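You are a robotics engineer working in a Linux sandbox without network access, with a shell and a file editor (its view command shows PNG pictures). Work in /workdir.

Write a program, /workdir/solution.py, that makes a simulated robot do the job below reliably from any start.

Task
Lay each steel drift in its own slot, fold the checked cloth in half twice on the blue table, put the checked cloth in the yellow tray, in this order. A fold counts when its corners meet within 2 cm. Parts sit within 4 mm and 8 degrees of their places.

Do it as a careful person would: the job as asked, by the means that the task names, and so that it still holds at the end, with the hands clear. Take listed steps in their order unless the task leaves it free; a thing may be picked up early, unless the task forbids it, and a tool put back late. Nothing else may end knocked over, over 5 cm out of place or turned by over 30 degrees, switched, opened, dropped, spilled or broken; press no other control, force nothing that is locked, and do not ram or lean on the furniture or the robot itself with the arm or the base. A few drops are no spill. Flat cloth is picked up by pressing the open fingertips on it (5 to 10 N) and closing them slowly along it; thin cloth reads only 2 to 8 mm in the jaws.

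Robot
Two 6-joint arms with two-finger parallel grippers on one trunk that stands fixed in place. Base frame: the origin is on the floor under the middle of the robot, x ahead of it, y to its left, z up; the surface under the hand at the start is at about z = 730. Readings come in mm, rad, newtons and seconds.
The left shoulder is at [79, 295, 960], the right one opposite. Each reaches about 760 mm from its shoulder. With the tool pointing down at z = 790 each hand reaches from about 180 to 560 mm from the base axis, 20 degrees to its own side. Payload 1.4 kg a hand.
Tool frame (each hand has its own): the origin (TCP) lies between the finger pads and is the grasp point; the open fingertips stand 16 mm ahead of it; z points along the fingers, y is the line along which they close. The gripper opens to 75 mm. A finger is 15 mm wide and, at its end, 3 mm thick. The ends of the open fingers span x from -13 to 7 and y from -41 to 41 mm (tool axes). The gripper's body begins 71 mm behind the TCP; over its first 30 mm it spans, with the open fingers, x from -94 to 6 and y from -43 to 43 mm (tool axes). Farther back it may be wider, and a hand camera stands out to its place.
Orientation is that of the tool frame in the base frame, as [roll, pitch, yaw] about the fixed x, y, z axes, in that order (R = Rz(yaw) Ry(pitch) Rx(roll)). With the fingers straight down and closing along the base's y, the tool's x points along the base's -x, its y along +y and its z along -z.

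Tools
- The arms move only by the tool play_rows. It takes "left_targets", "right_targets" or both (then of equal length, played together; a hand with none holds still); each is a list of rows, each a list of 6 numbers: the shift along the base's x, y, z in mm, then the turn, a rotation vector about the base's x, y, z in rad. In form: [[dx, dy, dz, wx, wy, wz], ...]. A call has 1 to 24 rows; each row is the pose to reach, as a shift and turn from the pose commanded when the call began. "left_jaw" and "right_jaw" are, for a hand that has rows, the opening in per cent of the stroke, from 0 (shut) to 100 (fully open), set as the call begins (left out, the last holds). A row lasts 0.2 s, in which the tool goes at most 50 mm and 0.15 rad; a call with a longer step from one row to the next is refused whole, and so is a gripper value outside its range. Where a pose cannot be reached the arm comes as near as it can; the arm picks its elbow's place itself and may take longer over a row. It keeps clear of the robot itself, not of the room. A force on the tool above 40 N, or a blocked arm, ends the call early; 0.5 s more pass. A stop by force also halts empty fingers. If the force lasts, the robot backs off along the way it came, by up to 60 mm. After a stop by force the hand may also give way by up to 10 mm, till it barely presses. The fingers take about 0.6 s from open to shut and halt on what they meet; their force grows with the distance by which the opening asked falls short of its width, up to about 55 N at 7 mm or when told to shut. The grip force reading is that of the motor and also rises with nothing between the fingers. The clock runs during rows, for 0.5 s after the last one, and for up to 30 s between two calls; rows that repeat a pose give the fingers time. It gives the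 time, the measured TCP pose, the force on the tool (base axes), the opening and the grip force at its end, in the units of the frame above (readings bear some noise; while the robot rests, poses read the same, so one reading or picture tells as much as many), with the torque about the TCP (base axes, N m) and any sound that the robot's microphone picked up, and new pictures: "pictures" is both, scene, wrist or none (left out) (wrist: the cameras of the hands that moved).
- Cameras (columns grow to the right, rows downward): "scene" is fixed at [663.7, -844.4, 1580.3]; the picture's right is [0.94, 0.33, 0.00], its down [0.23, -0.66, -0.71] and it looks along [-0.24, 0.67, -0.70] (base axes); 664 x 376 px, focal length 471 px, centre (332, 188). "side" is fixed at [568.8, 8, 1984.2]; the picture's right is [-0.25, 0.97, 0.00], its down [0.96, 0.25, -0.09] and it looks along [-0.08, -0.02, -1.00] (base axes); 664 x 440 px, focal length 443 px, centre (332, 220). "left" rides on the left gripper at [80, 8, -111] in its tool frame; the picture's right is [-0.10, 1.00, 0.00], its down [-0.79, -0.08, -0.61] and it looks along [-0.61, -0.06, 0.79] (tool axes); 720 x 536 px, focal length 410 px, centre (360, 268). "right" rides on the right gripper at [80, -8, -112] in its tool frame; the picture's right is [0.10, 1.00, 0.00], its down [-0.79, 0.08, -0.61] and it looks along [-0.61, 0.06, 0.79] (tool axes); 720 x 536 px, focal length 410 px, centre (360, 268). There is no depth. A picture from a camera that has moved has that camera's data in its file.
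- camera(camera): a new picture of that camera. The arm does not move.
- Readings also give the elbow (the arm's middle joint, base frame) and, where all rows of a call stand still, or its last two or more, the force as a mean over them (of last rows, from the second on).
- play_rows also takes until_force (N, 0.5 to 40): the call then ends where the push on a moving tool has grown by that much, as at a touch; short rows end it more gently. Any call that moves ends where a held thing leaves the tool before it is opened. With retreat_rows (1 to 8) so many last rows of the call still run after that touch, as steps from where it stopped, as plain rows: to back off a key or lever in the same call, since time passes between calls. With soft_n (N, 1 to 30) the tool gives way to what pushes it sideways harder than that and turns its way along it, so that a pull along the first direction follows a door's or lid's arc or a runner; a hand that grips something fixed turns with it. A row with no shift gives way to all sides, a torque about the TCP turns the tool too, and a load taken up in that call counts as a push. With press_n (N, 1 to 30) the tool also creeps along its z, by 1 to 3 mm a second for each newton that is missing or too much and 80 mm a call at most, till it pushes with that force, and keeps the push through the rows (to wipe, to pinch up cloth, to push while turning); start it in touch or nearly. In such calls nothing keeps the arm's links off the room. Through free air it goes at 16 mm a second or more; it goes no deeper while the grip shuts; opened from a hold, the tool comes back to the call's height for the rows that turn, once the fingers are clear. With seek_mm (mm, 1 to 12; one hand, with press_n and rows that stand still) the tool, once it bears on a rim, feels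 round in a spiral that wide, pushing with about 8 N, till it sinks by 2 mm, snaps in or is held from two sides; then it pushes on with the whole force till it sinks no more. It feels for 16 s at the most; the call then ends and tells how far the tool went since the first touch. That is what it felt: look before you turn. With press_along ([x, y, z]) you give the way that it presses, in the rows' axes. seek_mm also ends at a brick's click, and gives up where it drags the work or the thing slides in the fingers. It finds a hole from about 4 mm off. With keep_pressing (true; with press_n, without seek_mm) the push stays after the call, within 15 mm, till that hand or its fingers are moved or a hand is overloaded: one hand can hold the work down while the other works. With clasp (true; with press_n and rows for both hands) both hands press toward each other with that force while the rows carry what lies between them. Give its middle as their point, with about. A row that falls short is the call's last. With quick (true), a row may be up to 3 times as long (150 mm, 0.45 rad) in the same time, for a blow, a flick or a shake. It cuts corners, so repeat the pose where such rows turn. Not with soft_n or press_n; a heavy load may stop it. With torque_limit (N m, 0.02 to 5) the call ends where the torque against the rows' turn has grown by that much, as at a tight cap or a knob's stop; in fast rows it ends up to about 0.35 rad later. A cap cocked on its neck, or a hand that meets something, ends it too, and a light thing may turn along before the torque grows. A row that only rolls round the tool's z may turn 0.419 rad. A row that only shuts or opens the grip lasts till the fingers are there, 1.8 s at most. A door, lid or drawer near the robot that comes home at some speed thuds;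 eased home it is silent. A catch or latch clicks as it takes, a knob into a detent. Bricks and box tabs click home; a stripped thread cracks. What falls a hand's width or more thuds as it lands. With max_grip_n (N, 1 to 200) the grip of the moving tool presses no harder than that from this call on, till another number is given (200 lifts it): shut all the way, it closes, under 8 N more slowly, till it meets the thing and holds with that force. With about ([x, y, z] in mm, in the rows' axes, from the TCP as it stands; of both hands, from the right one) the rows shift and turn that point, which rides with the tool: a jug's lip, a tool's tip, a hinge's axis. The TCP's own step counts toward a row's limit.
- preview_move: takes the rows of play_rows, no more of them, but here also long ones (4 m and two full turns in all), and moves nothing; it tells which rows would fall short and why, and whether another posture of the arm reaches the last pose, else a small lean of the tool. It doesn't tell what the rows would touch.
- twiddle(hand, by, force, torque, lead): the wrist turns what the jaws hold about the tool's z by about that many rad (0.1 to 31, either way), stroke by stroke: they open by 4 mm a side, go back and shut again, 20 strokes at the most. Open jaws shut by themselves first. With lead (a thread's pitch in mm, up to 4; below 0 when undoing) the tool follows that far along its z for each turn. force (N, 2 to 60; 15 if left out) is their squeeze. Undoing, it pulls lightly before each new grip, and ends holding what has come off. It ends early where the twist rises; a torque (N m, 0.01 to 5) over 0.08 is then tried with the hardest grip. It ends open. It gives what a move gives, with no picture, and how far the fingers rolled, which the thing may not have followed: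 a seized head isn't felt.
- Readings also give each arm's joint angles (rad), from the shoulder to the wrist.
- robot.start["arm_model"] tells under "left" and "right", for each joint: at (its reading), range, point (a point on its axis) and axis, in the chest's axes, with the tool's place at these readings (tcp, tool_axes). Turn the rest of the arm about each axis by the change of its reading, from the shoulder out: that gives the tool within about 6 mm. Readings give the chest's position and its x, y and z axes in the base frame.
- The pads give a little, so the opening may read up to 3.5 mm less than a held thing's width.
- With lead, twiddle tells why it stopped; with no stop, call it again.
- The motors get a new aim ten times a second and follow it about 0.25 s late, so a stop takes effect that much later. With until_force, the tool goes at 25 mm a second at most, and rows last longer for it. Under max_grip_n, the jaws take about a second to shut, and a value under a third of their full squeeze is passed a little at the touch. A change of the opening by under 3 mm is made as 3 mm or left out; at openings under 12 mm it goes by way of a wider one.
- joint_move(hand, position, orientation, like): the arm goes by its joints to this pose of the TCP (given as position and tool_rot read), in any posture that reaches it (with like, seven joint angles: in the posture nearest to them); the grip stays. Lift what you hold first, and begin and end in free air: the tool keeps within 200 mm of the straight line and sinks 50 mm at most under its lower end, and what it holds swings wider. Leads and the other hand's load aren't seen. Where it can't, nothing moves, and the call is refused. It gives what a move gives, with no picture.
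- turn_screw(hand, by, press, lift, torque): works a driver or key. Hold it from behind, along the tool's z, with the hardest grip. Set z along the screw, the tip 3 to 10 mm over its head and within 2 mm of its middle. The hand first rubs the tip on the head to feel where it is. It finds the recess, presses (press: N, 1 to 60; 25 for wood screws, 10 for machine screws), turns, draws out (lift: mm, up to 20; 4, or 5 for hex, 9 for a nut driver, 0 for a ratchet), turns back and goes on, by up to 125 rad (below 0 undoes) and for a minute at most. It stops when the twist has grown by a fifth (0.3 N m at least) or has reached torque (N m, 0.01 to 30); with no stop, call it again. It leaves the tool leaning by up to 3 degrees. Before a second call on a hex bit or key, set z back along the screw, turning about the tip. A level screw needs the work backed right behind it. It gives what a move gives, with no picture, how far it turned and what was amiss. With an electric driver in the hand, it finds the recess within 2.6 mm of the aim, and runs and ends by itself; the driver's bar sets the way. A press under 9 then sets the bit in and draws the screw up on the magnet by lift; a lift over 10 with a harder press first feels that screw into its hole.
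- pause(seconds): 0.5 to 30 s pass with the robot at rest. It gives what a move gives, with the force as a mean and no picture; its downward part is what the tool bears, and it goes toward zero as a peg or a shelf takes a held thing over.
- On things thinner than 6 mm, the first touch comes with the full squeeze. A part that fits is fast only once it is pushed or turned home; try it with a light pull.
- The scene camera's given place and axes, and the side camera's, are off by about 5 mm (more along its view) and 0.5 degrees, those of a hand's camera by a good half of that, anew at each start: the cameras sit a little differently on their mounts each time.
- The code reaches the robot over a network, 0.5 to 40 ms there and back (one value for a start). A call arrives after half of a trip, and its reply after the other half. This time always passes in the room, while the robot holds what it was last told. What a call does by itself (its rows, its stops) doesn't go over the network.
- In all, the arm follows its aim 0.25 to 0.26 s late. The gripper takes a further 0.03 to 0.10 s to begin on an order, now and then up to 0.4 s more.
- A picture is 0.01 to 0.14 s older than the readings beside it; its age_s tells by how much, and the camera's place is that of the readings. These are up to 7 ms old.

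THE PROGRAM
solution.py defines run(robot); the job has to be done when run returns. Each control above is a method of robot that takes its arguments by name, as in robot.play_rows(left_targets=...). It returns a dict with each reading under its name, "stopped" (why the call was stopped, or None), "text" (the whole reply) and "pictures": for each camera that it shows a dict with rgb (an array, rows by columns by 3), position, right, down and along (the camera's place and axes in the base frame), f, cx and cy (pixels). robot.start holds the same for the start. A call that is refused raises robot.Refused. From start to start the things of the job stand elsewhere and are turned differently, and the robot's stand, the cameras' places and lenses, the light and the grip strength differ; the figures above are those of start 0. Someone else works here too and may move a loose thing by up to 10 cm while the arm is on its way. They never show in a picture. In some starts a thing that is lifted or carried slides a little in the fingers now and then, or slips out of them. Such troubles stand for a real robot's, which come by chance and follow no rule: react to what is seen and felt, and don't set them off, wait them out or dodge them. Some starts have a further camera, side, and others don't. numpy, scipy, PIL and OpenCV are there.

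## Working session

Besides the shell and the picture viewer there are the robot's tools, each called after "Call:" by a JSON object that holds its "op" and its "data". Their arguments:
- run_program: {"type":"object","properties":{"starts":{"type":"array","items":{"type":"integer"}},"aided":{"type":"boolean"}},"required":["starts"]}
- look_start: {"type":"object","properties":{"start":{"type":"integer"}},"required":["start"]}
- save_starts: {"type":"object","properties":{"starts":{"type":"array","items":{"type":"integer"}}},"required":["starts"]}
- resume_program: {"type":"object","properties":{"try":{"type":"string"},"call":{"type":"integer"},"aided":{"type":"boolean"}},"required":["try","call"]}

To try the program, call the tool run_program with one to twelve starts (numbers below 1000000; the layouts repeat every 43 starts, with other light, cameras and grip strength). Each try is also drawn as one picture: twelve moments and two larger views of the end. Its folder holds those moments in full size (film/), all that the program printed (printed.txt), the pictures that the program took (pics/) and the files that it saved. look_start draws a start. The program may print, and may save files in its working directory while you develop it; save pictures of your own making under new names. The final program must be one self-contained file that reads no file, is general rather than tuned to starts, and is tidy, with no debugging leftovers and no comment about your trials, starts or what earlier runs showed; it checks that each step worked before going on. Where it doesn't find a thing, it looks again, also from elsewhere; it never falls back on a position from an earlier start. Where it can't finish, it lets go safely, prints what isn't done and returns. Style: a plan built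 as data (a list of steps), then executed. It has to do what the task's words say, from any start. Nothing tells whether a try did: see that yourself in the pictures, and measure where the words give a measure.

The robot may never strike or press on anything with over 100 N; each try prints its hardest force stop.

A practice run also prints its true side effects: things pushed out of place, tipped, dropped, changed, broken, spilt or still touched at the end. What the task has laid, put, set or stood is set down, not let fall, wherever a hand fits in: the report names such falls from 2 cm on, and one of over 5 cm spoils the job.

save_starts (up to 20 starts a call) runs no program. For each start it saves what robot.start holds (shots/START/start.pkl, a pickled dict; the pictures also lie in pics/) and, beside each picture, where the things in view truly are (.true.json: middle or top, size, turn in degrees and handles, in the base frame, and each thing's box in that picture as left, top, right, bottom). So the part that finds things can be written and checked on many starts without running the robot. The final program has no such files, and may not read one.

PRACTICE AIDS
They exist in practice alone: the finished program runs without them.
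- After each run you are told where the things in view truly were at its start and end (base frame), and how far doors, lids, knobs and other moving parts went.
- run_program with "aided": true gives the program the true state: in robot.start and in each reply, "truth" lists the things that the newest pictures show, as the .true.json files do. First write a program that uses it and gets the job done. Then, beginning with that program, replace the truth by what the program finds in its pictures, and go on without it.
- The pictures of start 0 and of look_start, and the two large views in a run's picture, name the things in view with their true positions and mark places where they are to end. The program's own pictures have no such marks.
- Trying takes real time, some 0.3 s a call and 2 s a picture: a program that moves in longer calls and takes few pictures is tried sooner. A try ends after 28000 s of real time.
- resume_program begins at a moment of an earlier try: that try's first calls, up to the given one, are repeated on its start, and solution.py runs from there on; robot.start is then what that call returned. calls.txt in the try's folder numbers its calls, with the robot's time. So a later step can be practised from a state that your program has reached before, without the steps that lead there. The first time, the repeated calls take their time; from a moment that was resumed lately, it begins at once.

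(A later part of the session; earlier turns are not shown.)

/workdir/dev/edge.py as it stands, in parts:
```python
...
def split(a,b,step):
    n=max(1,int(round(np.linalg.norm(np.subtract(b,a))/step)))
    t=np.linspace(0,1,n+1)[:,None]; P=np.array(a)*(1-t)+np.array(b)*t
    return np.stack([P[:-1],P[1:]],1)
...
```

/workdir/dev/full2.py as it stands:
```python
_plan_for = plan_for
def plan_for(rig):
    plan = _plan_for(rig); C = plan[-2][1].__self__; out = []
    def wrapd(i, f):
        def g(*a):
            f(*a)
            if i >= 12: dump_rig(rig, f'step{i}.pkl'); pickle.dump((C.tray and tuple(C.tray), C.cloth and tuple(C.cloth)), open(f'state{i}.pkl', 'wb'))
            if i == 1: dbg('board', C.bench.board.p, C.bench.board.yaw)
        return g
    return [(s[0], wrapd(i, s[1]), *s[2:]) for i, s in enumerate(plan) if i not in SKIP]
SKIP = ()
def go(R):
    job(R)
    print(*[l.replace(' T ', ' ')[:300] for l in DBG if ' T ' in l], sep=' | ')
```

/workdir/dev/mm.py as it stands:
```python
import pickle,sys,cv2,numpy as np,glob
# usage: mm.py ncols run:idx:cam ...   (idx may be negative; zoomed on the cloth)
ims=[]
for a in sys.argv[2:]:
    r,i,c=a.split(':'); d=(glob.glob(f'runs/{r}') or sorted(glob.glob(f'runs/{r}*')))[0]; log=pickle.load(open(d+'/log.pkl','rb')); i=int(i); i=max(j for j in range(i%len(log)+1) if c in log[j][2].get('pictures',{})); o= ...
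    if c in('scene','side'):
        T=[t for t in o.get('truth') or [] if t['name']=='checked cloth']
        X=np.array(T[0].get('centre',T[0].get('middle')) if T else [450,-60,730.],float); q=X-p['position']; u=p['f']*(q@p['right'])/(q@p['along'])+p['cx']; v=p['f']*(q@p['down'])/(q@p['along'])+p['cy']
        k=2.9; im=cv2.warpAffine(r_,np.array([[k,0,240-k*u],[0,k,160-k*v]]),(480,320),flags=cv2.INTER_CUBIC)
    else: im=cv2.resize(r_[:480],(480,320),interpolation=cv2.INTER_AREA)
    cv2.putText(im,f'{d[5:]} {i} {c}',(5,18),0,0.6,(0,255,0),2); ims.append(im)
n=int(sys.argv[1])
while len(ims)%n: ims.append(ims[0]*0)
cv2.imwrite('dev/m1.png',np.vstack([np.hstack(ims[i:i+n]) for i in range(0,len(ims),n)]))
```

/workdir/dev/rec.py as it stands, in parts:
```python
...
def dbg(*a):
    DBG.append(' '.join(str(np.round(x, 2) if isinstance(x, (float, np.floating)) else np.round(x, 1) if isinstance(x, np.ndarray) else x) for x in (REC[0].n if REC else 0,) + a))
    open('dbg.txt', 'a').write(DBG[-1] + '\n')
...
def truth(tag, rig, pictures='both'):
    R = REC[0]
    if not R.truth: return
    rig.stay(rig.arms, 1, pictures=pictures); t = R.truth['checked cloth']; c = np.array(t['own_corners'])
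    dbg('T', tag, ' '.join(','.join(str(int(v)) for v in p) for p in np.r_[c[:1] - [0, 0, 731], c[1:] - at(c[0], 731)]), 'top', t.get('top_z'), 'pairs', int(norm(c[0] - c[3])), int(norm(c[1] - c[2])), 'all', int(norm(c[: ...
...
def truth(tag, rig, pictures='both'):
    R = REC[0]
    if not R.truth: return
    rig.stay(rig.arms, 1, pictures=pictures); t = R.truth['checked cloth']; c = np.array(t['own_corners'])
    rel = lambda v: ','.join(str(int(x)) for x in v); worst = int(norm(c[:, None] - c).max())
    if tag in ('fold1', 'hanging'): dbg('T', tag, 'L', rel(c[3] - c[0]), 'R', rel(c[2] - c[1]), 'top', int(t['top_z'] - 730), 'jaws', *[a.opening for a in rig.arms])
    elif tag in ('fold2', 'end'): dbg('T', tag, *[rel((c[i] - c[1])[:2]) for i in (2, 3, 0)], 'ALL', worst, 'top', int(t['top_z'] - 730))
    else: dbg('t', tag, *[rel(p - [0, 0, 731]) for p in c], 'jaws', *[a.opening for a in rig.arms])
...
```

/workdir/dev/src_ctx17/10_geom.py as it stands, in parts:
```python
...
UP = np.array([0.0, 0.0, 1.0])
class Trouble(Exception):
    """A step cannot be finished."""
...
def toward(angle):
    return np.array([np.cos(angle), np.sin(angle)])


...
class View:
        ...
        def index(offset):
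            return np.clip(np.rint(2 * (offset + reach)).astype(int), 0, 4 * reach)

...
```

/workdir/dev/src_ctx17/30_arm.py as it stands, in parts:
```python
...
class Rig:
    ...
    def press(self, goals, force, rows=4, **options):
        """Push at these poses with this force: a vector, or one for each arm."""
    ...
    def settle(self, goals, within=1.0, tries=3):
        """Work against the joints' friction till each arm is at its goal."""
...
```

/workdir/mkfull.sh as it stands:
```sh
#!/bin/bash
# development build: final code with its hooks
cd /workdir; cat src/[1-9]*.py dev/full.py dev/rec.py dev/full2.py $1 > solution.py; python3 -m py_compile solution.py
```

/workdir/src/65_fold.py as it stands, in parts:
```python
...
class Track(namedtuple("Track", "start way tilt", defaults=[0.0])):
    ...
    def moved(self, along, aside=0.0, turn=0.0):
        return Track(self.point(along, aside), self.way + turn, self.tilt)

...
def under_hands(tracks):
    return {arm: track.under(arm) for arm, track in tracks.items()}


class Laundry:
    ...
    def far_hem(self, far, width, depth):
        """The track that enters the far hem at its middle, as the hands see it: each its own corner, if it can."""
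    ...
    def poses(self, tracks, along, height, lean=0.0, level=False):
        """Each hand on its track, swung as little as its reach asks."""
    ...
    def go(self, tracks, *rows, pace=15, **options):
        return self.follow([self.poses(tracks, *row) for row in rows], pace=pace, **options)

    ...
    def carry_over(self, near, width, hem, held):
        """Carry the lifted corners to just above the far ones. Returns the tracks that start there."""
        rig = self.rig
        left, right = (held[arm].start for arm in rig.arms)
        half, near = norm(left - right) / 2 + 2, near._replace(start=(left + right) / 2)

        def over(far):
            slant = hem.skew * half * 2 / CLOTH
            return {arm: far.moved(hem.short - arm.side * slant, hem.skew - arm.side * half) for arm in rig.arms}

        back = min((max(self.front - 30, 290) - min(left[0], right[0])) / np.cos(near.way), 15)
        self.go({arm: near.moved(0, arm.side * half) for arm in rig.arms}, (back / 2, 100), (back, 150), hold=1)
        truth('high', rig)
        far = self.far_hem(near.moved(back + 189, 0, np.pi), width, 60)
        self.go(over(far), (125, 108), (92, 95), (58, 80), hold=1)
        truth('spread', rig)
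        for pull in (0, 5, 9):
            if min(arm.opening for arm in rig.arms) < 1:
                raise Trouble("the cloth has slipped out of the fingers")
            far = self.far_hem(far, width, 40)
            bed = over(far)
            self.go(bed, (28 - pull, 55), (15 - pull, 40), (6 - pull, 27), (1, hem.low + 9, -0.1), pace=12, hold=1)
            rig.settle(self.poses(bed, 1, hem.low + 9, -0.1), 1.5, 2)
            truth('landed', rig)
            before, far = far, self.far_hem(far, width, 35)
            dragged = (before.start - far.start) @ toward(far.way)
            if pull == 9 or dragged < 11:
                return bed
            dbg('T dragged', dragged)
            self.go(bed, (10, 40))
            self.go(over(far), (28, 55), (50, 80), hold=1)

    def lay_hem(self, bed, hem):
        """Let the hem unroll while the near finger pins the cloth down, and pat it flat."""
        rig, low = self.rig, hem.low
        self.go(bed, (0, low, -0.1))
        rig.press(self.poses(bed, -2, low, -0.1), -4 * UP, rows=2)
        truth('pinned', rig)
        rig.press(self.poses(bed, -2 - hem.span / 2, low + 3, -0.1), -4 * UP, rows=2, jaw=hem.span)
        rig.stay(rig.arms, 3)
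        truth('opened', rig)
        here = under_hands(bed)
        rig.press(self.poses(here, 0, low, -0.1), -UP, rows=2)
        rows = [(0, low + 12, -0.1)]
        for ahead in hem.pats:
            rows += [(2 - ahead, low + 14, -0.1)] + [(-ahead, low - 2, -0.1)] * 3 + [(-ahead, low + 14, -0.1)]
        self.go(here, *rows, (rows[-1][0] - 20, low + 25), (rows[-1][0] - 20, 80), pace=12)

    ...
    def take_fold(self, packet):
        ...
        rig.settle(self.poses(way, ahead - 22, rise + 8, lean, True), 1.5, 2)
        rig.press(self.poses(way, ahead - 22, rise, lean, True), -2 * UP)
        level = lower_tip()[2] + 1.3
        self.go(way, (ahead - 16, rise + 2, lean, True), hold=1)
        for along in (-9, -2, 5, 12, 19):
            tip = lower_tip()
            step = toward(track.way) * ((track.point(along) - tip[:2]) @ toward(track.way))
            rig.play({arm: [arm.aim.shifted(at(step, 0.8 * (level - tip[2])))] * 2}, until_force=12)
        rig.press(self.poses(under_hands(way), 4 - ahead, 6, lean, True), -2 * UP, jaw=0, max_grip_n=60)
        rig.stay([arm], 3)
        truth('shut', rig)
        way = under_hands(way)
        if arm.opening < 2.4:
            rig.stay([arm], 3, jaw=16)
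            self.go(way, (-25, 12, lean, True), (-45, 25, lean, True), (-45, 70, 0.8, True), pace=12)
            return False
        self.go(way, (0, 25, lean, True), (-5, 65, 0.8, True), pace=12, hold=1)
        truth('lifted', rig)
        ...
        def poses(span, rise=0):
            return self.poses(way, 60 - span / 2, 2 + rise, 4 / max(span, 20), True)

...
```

Call:
{"op": "resume_program", "data": {"try": "121_start317", "call": 244, "aided": true}}

```text
start 317: the program ran to its end; ended at 527 s after 49 calls; force stops 0; side effects: none; picture: runs/134_start317/film.png
truly, at the start (base frame, mm): long drift middle [410.0, 280.0, 738.0], turned -90.0 degrees; medium drift middle [341.0, 244.0, 738.0], turned 125.0 degrees; short drift middle [388.0, 392.0, 738.0], turned -170.0 degrees; stubby drift middle [509.0, 379.0, 738.0], turned -103.0 degrees; tiny drift middle [445.0, 150.0, 738.0], turned -92.0 degrees; checked cloth middle [505.0, -25.0, 731.0], its own corners [[325.0, 105.0, 731.0], [379.0, -206.0, 731.0], [688.0, -154.0, 731.0], [636.0, 157.0, 731.0]], 100% lying open; blue table top [595.0, 35.0, 730.0], turned -90.0 degrees; yellow tray top [614.0, -318.0, 734.0], turned -90.0 degrees
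truly, at the end (base frame, mm): long drift middle [629.0, 385.0, 754.0], turned 0.0 degrees; medium drift middle [629.0, 339.0, 754.0], turned -180.0 degrees; short drift middle [629.0, 290.0, 754.0], turned -180.0 degrees; stubby drift middle [629.0, 242.0, 754.0], turned -180.0 degrees; tiny drift middle [629.0, 195.0, 754.0], turned 0.0 degrees; checked cloth middle [608.0, -283.0, 738.0], its own corners [[683.0, -210.0, 737.0], [682.0, -209.0, 745.0], [680.0, -213.0, 746.0], [684.0, -209.0, 735.0]], 26% lying open; blue table top [595.0, 35.0, 730.0], turned -90.0 degrees; yellow tray top [614.0, -318.0, 734.0], turned -90.0 degrees
16 seen off None | 18 end -4,3,1 -5,3,8 -3,-5,9 XY 8 ALL 11 top 27 | 38 end -1,-1,2 -2,-1,8 3,-22,4 XY 22 ALL 22 top 31 | 41 end -1,-1,2 -2,0,11 -4,-5,11 XY 6 ALL 12 top 20 | 46 end -1,-1,2 -2,0,10 -4,-4,11 XY 5 ALL 12 top 20 | 48 seen [ 601.2 -279.3] -0.0 [154.1 147.7] 1.03 off [-8.8 34.7] | 48 end -1,-1,2 -2,0,10 -4,-4,11 XY 5 ALL 12 top 20
```

```bash
cd /workdir && python3 dev/mm.py 3 121_start315:238:right 121_start315:241:right 121_start315:248:right 121_start315:257:scene 121_start315:272:scene 121_start315:292:right
```

```text
(no output)
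```

View /workdir/dev/m1.png

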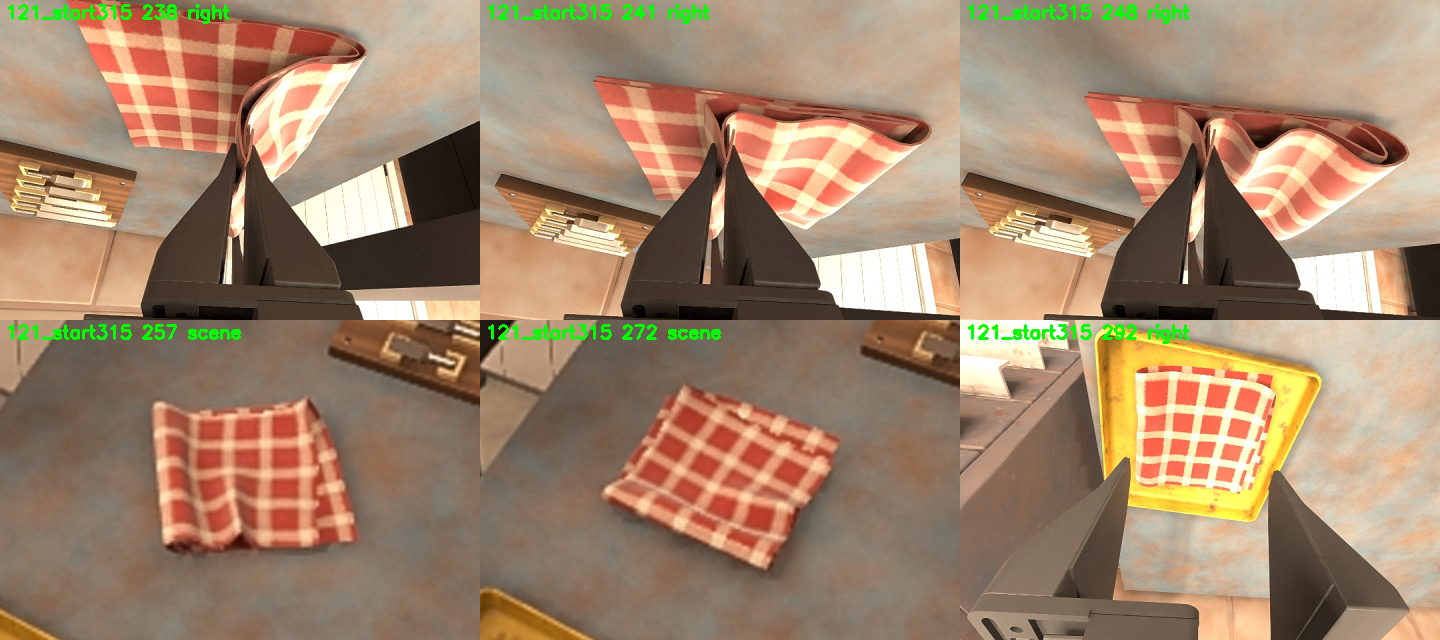

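```bash
cd /workdir && cat > dev/f4.py <<'E'
import glob,re,sys,numpy as np
np.set_printoptions(suppress=True,precision=0,linewidth=200)
for d in sorted(glob.glob('runs/*_start*')):
    if int(d[5:8])<int(sys.argv[1]) or int(d[5:8]) in range(122,135): continue
    try: L=open(d+'/dbg.txt').read().split('\n')
    except: continue
    i=[k for k,l in enumerate(L) if 'fold the cloth once' in l]
    if not i: continue
    L=L[i[0]:]; S={}
    for l in L:
        m=re.match(r'\d+ t (\w+) (.*) jaws (\S+) (\S+)',l)
        if m: S.setdefault(m[1],[]).append((np.array([[float(x) for x in c.split(',')] for c in m[2].split()]),m[3],m[4]))
    if 'opened' not in S: continue
    yaw=[float(re.search(r'\] (\S+) \[',l)[1]) for l in L if re.match(r'\d+ cloth',l)][0]; u=np.array([[np.cos(yaw),np.sin(yaw)],[-np.sin(yaw),np.cos(yaw)]])
    b=lambda k,j=0:u@S[k][j][0][3,:2]
    f=[l for l in L if ' T fold2' in l][0].split(); e=[l for l in L if ' T end' in l]
    off=[u@np.array(c.split(','),float)[:2] for c in f[4:6]]
    bot=[l for l in L if ' bottom ' in l]
    seen=[re.search(r'\[\s*(\S+)',l)[1] for l in bot]
    print(d[5:].replace('start',''),'hi>sp',b('spread')-b('high'),'sp>la',b('landed')-b('spread'),'la>op',b('opened')-b('landed'),'seen',*seen[2::2],'off',*off,'XY',f[7],'j',S['lifted'][0][1:],*[s[2] for s in S.get('shut',[])],'end',e[-1].split()[7] if e else '')
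E
python3 dev/f4.py 100 | sed "s/'//g"
```

```text
103_10 hi>sp [5. 2.] sp>la [-6. -2.] la>op [-8.  1.] seen -3.4 off [14.  2.] [11.  3.] XY 14 j (3.8, 5.0) 3.4 end 8
103_11 hi>sp [3. 0.] sp>la [16.  0.] la>op [-0.  2.] seen 5.8 off [-8. 10.] [-26.  15.] XY 29 j (6.5, 3.0) 3.0 end 21
103_14 hi>sp [0. 0.] sp>la [11.  7.] la>op [10. 12.] seen 3. off [14.  3.] [-5. -8.] XY 22 j (5.7, 2.4) 3.0 end 20
103_16 hi>sp [0. 1.] sp>la [3. 4.] la>op [8. 8.] seen -2.5 off [29.  1.] [ 9. -6.] XY 28 j (3.4, 2.2) 0.0 0.0 0.0 2.2 end 20
103_18 hi>sp [0. 0.] sp>la [-6.  1.] la>op [-7.  0.] seen -3.5 off [17. -3.] [ 7. -4.] XY 17 j (3.7, 7.0) 3.3 end 9
103_20 hi>sp [-1. -1.] sp>la [10.  3.] la>op [1. 8.] seen 4.4 off [13.  1.] [-38.  -9.] XY 51 j (2.9, 2.9) 1.4 0.0 0.0 0.0 end 44
103_5 hi>sp [2. 0.] sp>la [ 2. -2.] la>op [-9.  2.] seen 1.7 off [5. 3.] [0. 4.] XY 5 j (4.1, 7.6) 4.2 end 6
103_6 hi>sp [2. 0.] sp>la [6. 4.] la>op [-2. 11.] seen -0.3 off [10. -4.] [-12.  -5.] XY 22 j (3.6, 2.4) 3.6 end 14
104_44 hi>sp [-2. -0.] sp>la [-11.  -4.] la>op [-6.  2.] seen -4. off [11. -1.] [ 6. -3.] XY 11 j (3.8, 6.3) 3.1 end 8
104_46 hi>sp [0. 0.] sp>la [-4. -4.] la>op [-10.   2.] seen -0.2 off [ 3. -2.] [-4. -3.] XY 8 j (4.5, 5.0) 4.0 end 6
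104_47 hi>sp [-1.  0.] sp>la [-2. -3.] la>op [-12.  -0.] seen 2.8 off [5. 2.] [-2.  1.] XY 6 j (4.2, 6.5) 3.2 end 6
104_50 hi>sp [-0. -1.] sp>la [-8. -3.] la>op [-11.   2.] seen -3. off [ 9. -1.] [ 4. -3.] XY 10 j (3.5, 4.7) 2.3 end 7
104_52 hi>sp [0. 0.] sp>la [-9. -2.] la>op [-7.  0.] seen -3.6 off [10. -2.] [ 2. -3.] XY 10 j (3.5, 4.8) 2.3 end 8
104_56 hi>sp [2. 0.] sp>la [-1.  0.] la>op [-11.   3.] seen -1.5 off [ 2. -2.] [-4. -3.] XY 10 j (6.5, 6.1) 4.3 end 9
104_64 hi>sp [-1.  0.] sp>la [-9. -4.] la>op [-6.  1.] seen -3. off [10. -1.] [ 2. -3.] XY 10 j (3.6, 5.0) 4.2 end 5
104_70 hi>sp [ 1. -0.] sp>la [-8. -4.] la>op [-10.   1.] seen -3.5 off [ 8. -3.] [ 3. -4.] XY 10 j (3.3, 6.7) 3.7 end 10
104_87 hi>sp [0. 0.] sp>la [-3. -1.] la>op [-8.  1.] seen -1.4 off [5. 0.] [-1. -2.] XY 7 j (5.8, 6.8) 4.5 end 5
104_89 hi>sp [2. 0.] sp>la [-3. -1.] la>op [-6.  0.] seen -2.9 off [ 4. -0.] [-0. -1.] XY 6 j (4.0, 6.0) 4.3 end 9
104_90 hi>sp [-2. -0.] sp>la [-3. -1.] la>op [-10.   3.] seen -2.3 off [ 7. -3.] [-1. -3.] XY 9 j (3.6, 5.0) 4.0 end 7
104_93 hi>sp [1. 1.] sp>la [-0. -3.] la>op [-4.  3.] seen 1.2 off [ 2. -1.] [-2.  1.] XY 5 j (5.3, 6.2) 4.3 end 7
108_144 hi>sp [-4. -1.] sp>la [-6. -6.] la>op [-4. -1.] seen 4.7 off [7. 8.] [2. 9.] XY 10 j (3.9, 5.1) 4.3 end 10
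108_146 hi>sp [ 2. -1.] sp>la [-8. -5.] la>op [-14.  -3.] seen -2.1 off [11.  7.] [5. 7.] XY 12 j (5.0, 6.4) 4.5 end 8
108_152 hi>sp [-1.  0.] sp>la [-7. -2.] la>op [-14.  -0.] seen -4.1 off [8. 3.] [3. 1.] XY 8 j (4.2, 4.8) 3.9 end 4
108_161 hi>sp [1. 1.] sp>la [-0. -3.] la>op [-10.  -2.] seen 3.1 off [1. 7.] [-8.  4.] XY 11 j (6.3, 6.3) 0.0 end 46
108_162 hi>sp [-1.  0.] sp>la [-3.  0.] la>op [-11.   3.] seen -6. off [ 4. -0.] [-1. -3.] XY 7 j (4.0, 6.0) 1.8 end 24
108_166 hi>sp [0. 0.] sp>la [6. 3.] la>op [-10.  -4.] seen -1.1 off [12.  2.] [5. 3.] XY 12 j (4.2, 5.5) 3.4 end 6
119_270 hi>sp [ 2. -1.] sp>la [-6. -1.] la>op [-5.  3.] seen -3.6 off [13.  1.] [7. 1.] XY 13 j (4.0, 4.9) 3.8 end 7
119_281 hi>sp [-1.  0.] sp>la [-8. -2.] la>op [-10.  -0.] seen -3.5 off [15.  1.] [ 9. -2.] XY 14 j (3.9, 7.0) 3.1 end 10
120_260 hi>sp [ 1. -0.] sp>la [-6.  1.] la>op [-9.  1.] seen -6. off [14. -3.] [ 8. -5.] XY 14 j (3.8, 5.8) 3.5 end 8
120_266 hi>sp [9. 2.] sp>la [-5. -6.] la>op [-16.  -3.] seen 1.9 off [19.  7.] [12.  8.] XY 23 j (6.0, 4.7) 3.4 end 16
120_268 hi>sp [0. 0.] sp>la [-9. -2.] la>op [-3. -0.] seen -5.1 off [14. -3.] [ 8. -6.] XY 14 j (5.9, 5.3) 3.3 end 8
120_273 hi>sp [2. 0.] sp>la [-2. -1.] la>op [-6.  1.] seen 0.5 off [7. 3.] [3. 2.] XY 7 j (6.3, 6.7) 4.1 end 7
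120_275 hi>sp [ 1. -0.] sp>la [-7. -1.] la>op [-11.  -2.] seen -4.7 off [16. -0.] [ 7. -1.] XY 15 j (4.8, 5.8) 2.7 end 8
120_277 hi>sp [0. 0.] sp>la [-4. -5.] la>op [-4.  3.] seen 1.1 off [11. -1.] [ 7. -1.] XY 11 j (3.5, 4.7) 3.5 end 7
120_291 hi>sp [ 1. -0.] sp>la [-1. -1.] la>op [-2.  4.] seen -1.7 off [ 9. -4.] [ 1. -6.] XY 10 j (6.3, 6.5) 4.0 end 9
120_295 hi>sp [-0. -1.] sp>la [-9. -1.] la>op [-10.  -1.] seen -4.8 off [17. -2.] [ 8. -3.] XY 17 j (3.7, 6.1) 2.0 3.7 end 6
120_298 hi>sp [-2. -0.] sp>la [-6. -2.] la>op [-7.  0.] seen -4.2 off [15.  5.] [8. 4.] XY 15 j (5.0, 6.2) 3.4 end 8
121_301 hi>sp [-1. -1.] sp>la [-3. -6.] la>op [-10.   1.] seen 7. off [2. 7.] [-6.  7.] XY 9 j (4.9, 6.5) 1.9 2.3 end 34
121_302 hi>sp [ 1. -0.] sp>la [-9. -3.] la>op [-9. -0.] seen -4. off [9. 0.] [ 3. -2.] XY 8 j (3.5, 6.2) 4.0 end 7
121_304 hi>sp [-1.  0.] sp>la [-4. -2.] la>op [-9. -3.] seen -0. off [5. 1.] [-1.  0.] XY 5 j (4.1, 6.5) 3.7 end 3
121_305 hi>sp [0. 0.] sp>la [-1. -1.] la>op [-11.   1.] seen -3.5 off [5. 3.] [-3. -1.] XY 8 j (6.1, 5.0) 4.7 end 6
121_306 hi>sp [-1. -1.] sp>la [-2. -4.] la>op [-10.  -1.] seen 2.1 off [3. 5.] [-1.  7.] XY 6 j (6.2, 6.2) 4.3 end 5
121_307 hi>sp [0. 0.] sp>la [-2. -2.] la>op [-9.  4.] seen -1.7 off [3. 1.] [-3. -1.] XY 8 j (4.0, 6.5) 4.0 end 7
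121_308 hi>sp [ 1. -0.] sp>la [-6. -4.] la>op [-4.  1.] seen -0.3 off [5. 3.] [-0.  2.] XY 6 j (3.9, 6.2) 3.6 end 5
121_310 hi>sp [0. 0.] sp>la [-4. -3.] la>op [-10.   1.] seen -1.3 off [3. 1.] [-1.  3.] XY 5 j (6.5, 7.2) 4.3 end 4
121_312 hi>sp [0. 0.] sp>la [-4. -3.] la>op [-12.  -1.] seen 1.1 off [4. 3.] [-1.  3.] XY 6 j (4.3, 6.3) 3.6 end 4
121_314 hi>sp [-3. -1.] sp>la [ 1. -3.] la>op [-5.  1.] seen 6.5 off [3. 2.] [-4.  1.] XY 7 j (3.8, 5.4) 0.0 1.6 0.0 end 44
121_315 hi>sp [0. 0.] sp>la [18.  2.] la>op [10. 11.] seen 11.2 2.5 off [12. -2.] [-21. -15.] XY 35 j (4.3, 6.1) 2.7 end 17
121_317 hi>sp [-0. -1.] sp>la [-5. -6.] la>op [-10.  -2.] seen 2.9 off [4. 5.] [-3.  4.] XY 6 j (3.8, 6.5) 0.0 0.0 0.0 end 49
```

```bash
cd /workdir && for f in $(grep -l " T dragged" runs/*/dbg.txt); do echo -n "${f:5:12}: "; grep -hE " T (dragged|fold2|fold1 .*top)" $f | sed -n '/dragged/,$p' | head -3 | cut -d' ' -f3- | tr '\n' '|' | cut -c1-150; echo; done
```

```text
101_start19/: dragged 15.32|fold2 -1,-1,1 15,1,11 -3,-8,7 XY 20 ALL 20 top 27|fold2 1,-2,1 4,14,10 7,-5,4 XY 19 ALL 20 top 27|

101_start2/d: dragged 8.3|dragged 7.33|fold2 2,1,1 19,7,2 9,2,5 XY 20 ALL 20 top 25|

121_start315: dragged 11.34|fold2 0,3,1 12,2,5 -15,-21,10 XY 35 ALL 35 top 27|fold2 -2,3,1 5,12,5 10,-20,11 XY 32 ALL 32 top 27|
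```

```bash
cd /workdir && python3 - <<'E'
p='src/65_fold.py'; s=open(p).read()
def rep(a,b):
    global s
    assert s.count(a)==1,(a,s.count(a)); s=s.replace(a,b)
a=s.index("        for pull in (0, 5, 9):"); b=s.index("    def lay_hem(")
s=s[:a]+'''        if min(arm.opening for arm in rig.arms) < 1:
            raise Trouble("the cloth has slipped out of the fingers")
        far = self.far_hem(far, width, 40)
        bed = over(far)
        self.go(bed, (28, 55), (15, 40), (6, 27), (1, hem.low + 9, -0.1), pace=12, hold=1)
        rig.settle(self.poses(bed, 1, hem.low + 9, -0.1), 1.5, 2)
        truth('landed', rig)
        for arm, track in over(self.far_hem(far, width, 35)).items():
            dragged = (bed[arm].start - track.start) @ toward(far.way)
            bed[arm] = bed[arm].moved(-np.clip(dragged - 4, 0, 12))
        return bed

'''+s[b:]
rep('''        """Carry the lifted corners to just above the far ones. Returns the tracks that start there."""''',
'''        """Carry the lifted corners to just above the far ones, following these if they are dragged along.
        Returns the tracks that start there."""''')
rep('''        rig.press(self.poses(under_hands(way), 4 - ahead, 6, lean, True), -2 * UP, jaw=0, max_grip_n=60)
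''','''        truth('wedged', rig, 'wrist')
        rig.press(self.poses(under_hands(way), 4 - ahead, 6, lean, True), -2 * UP, jaw=0, max_grip_n=60)
''')
open(p,'w').write(s)
E
echo "SKIP = range(2, 12)" > dev/x6.py; ./mkfull.sh dev/x6.py
```

```text
(no output)
```

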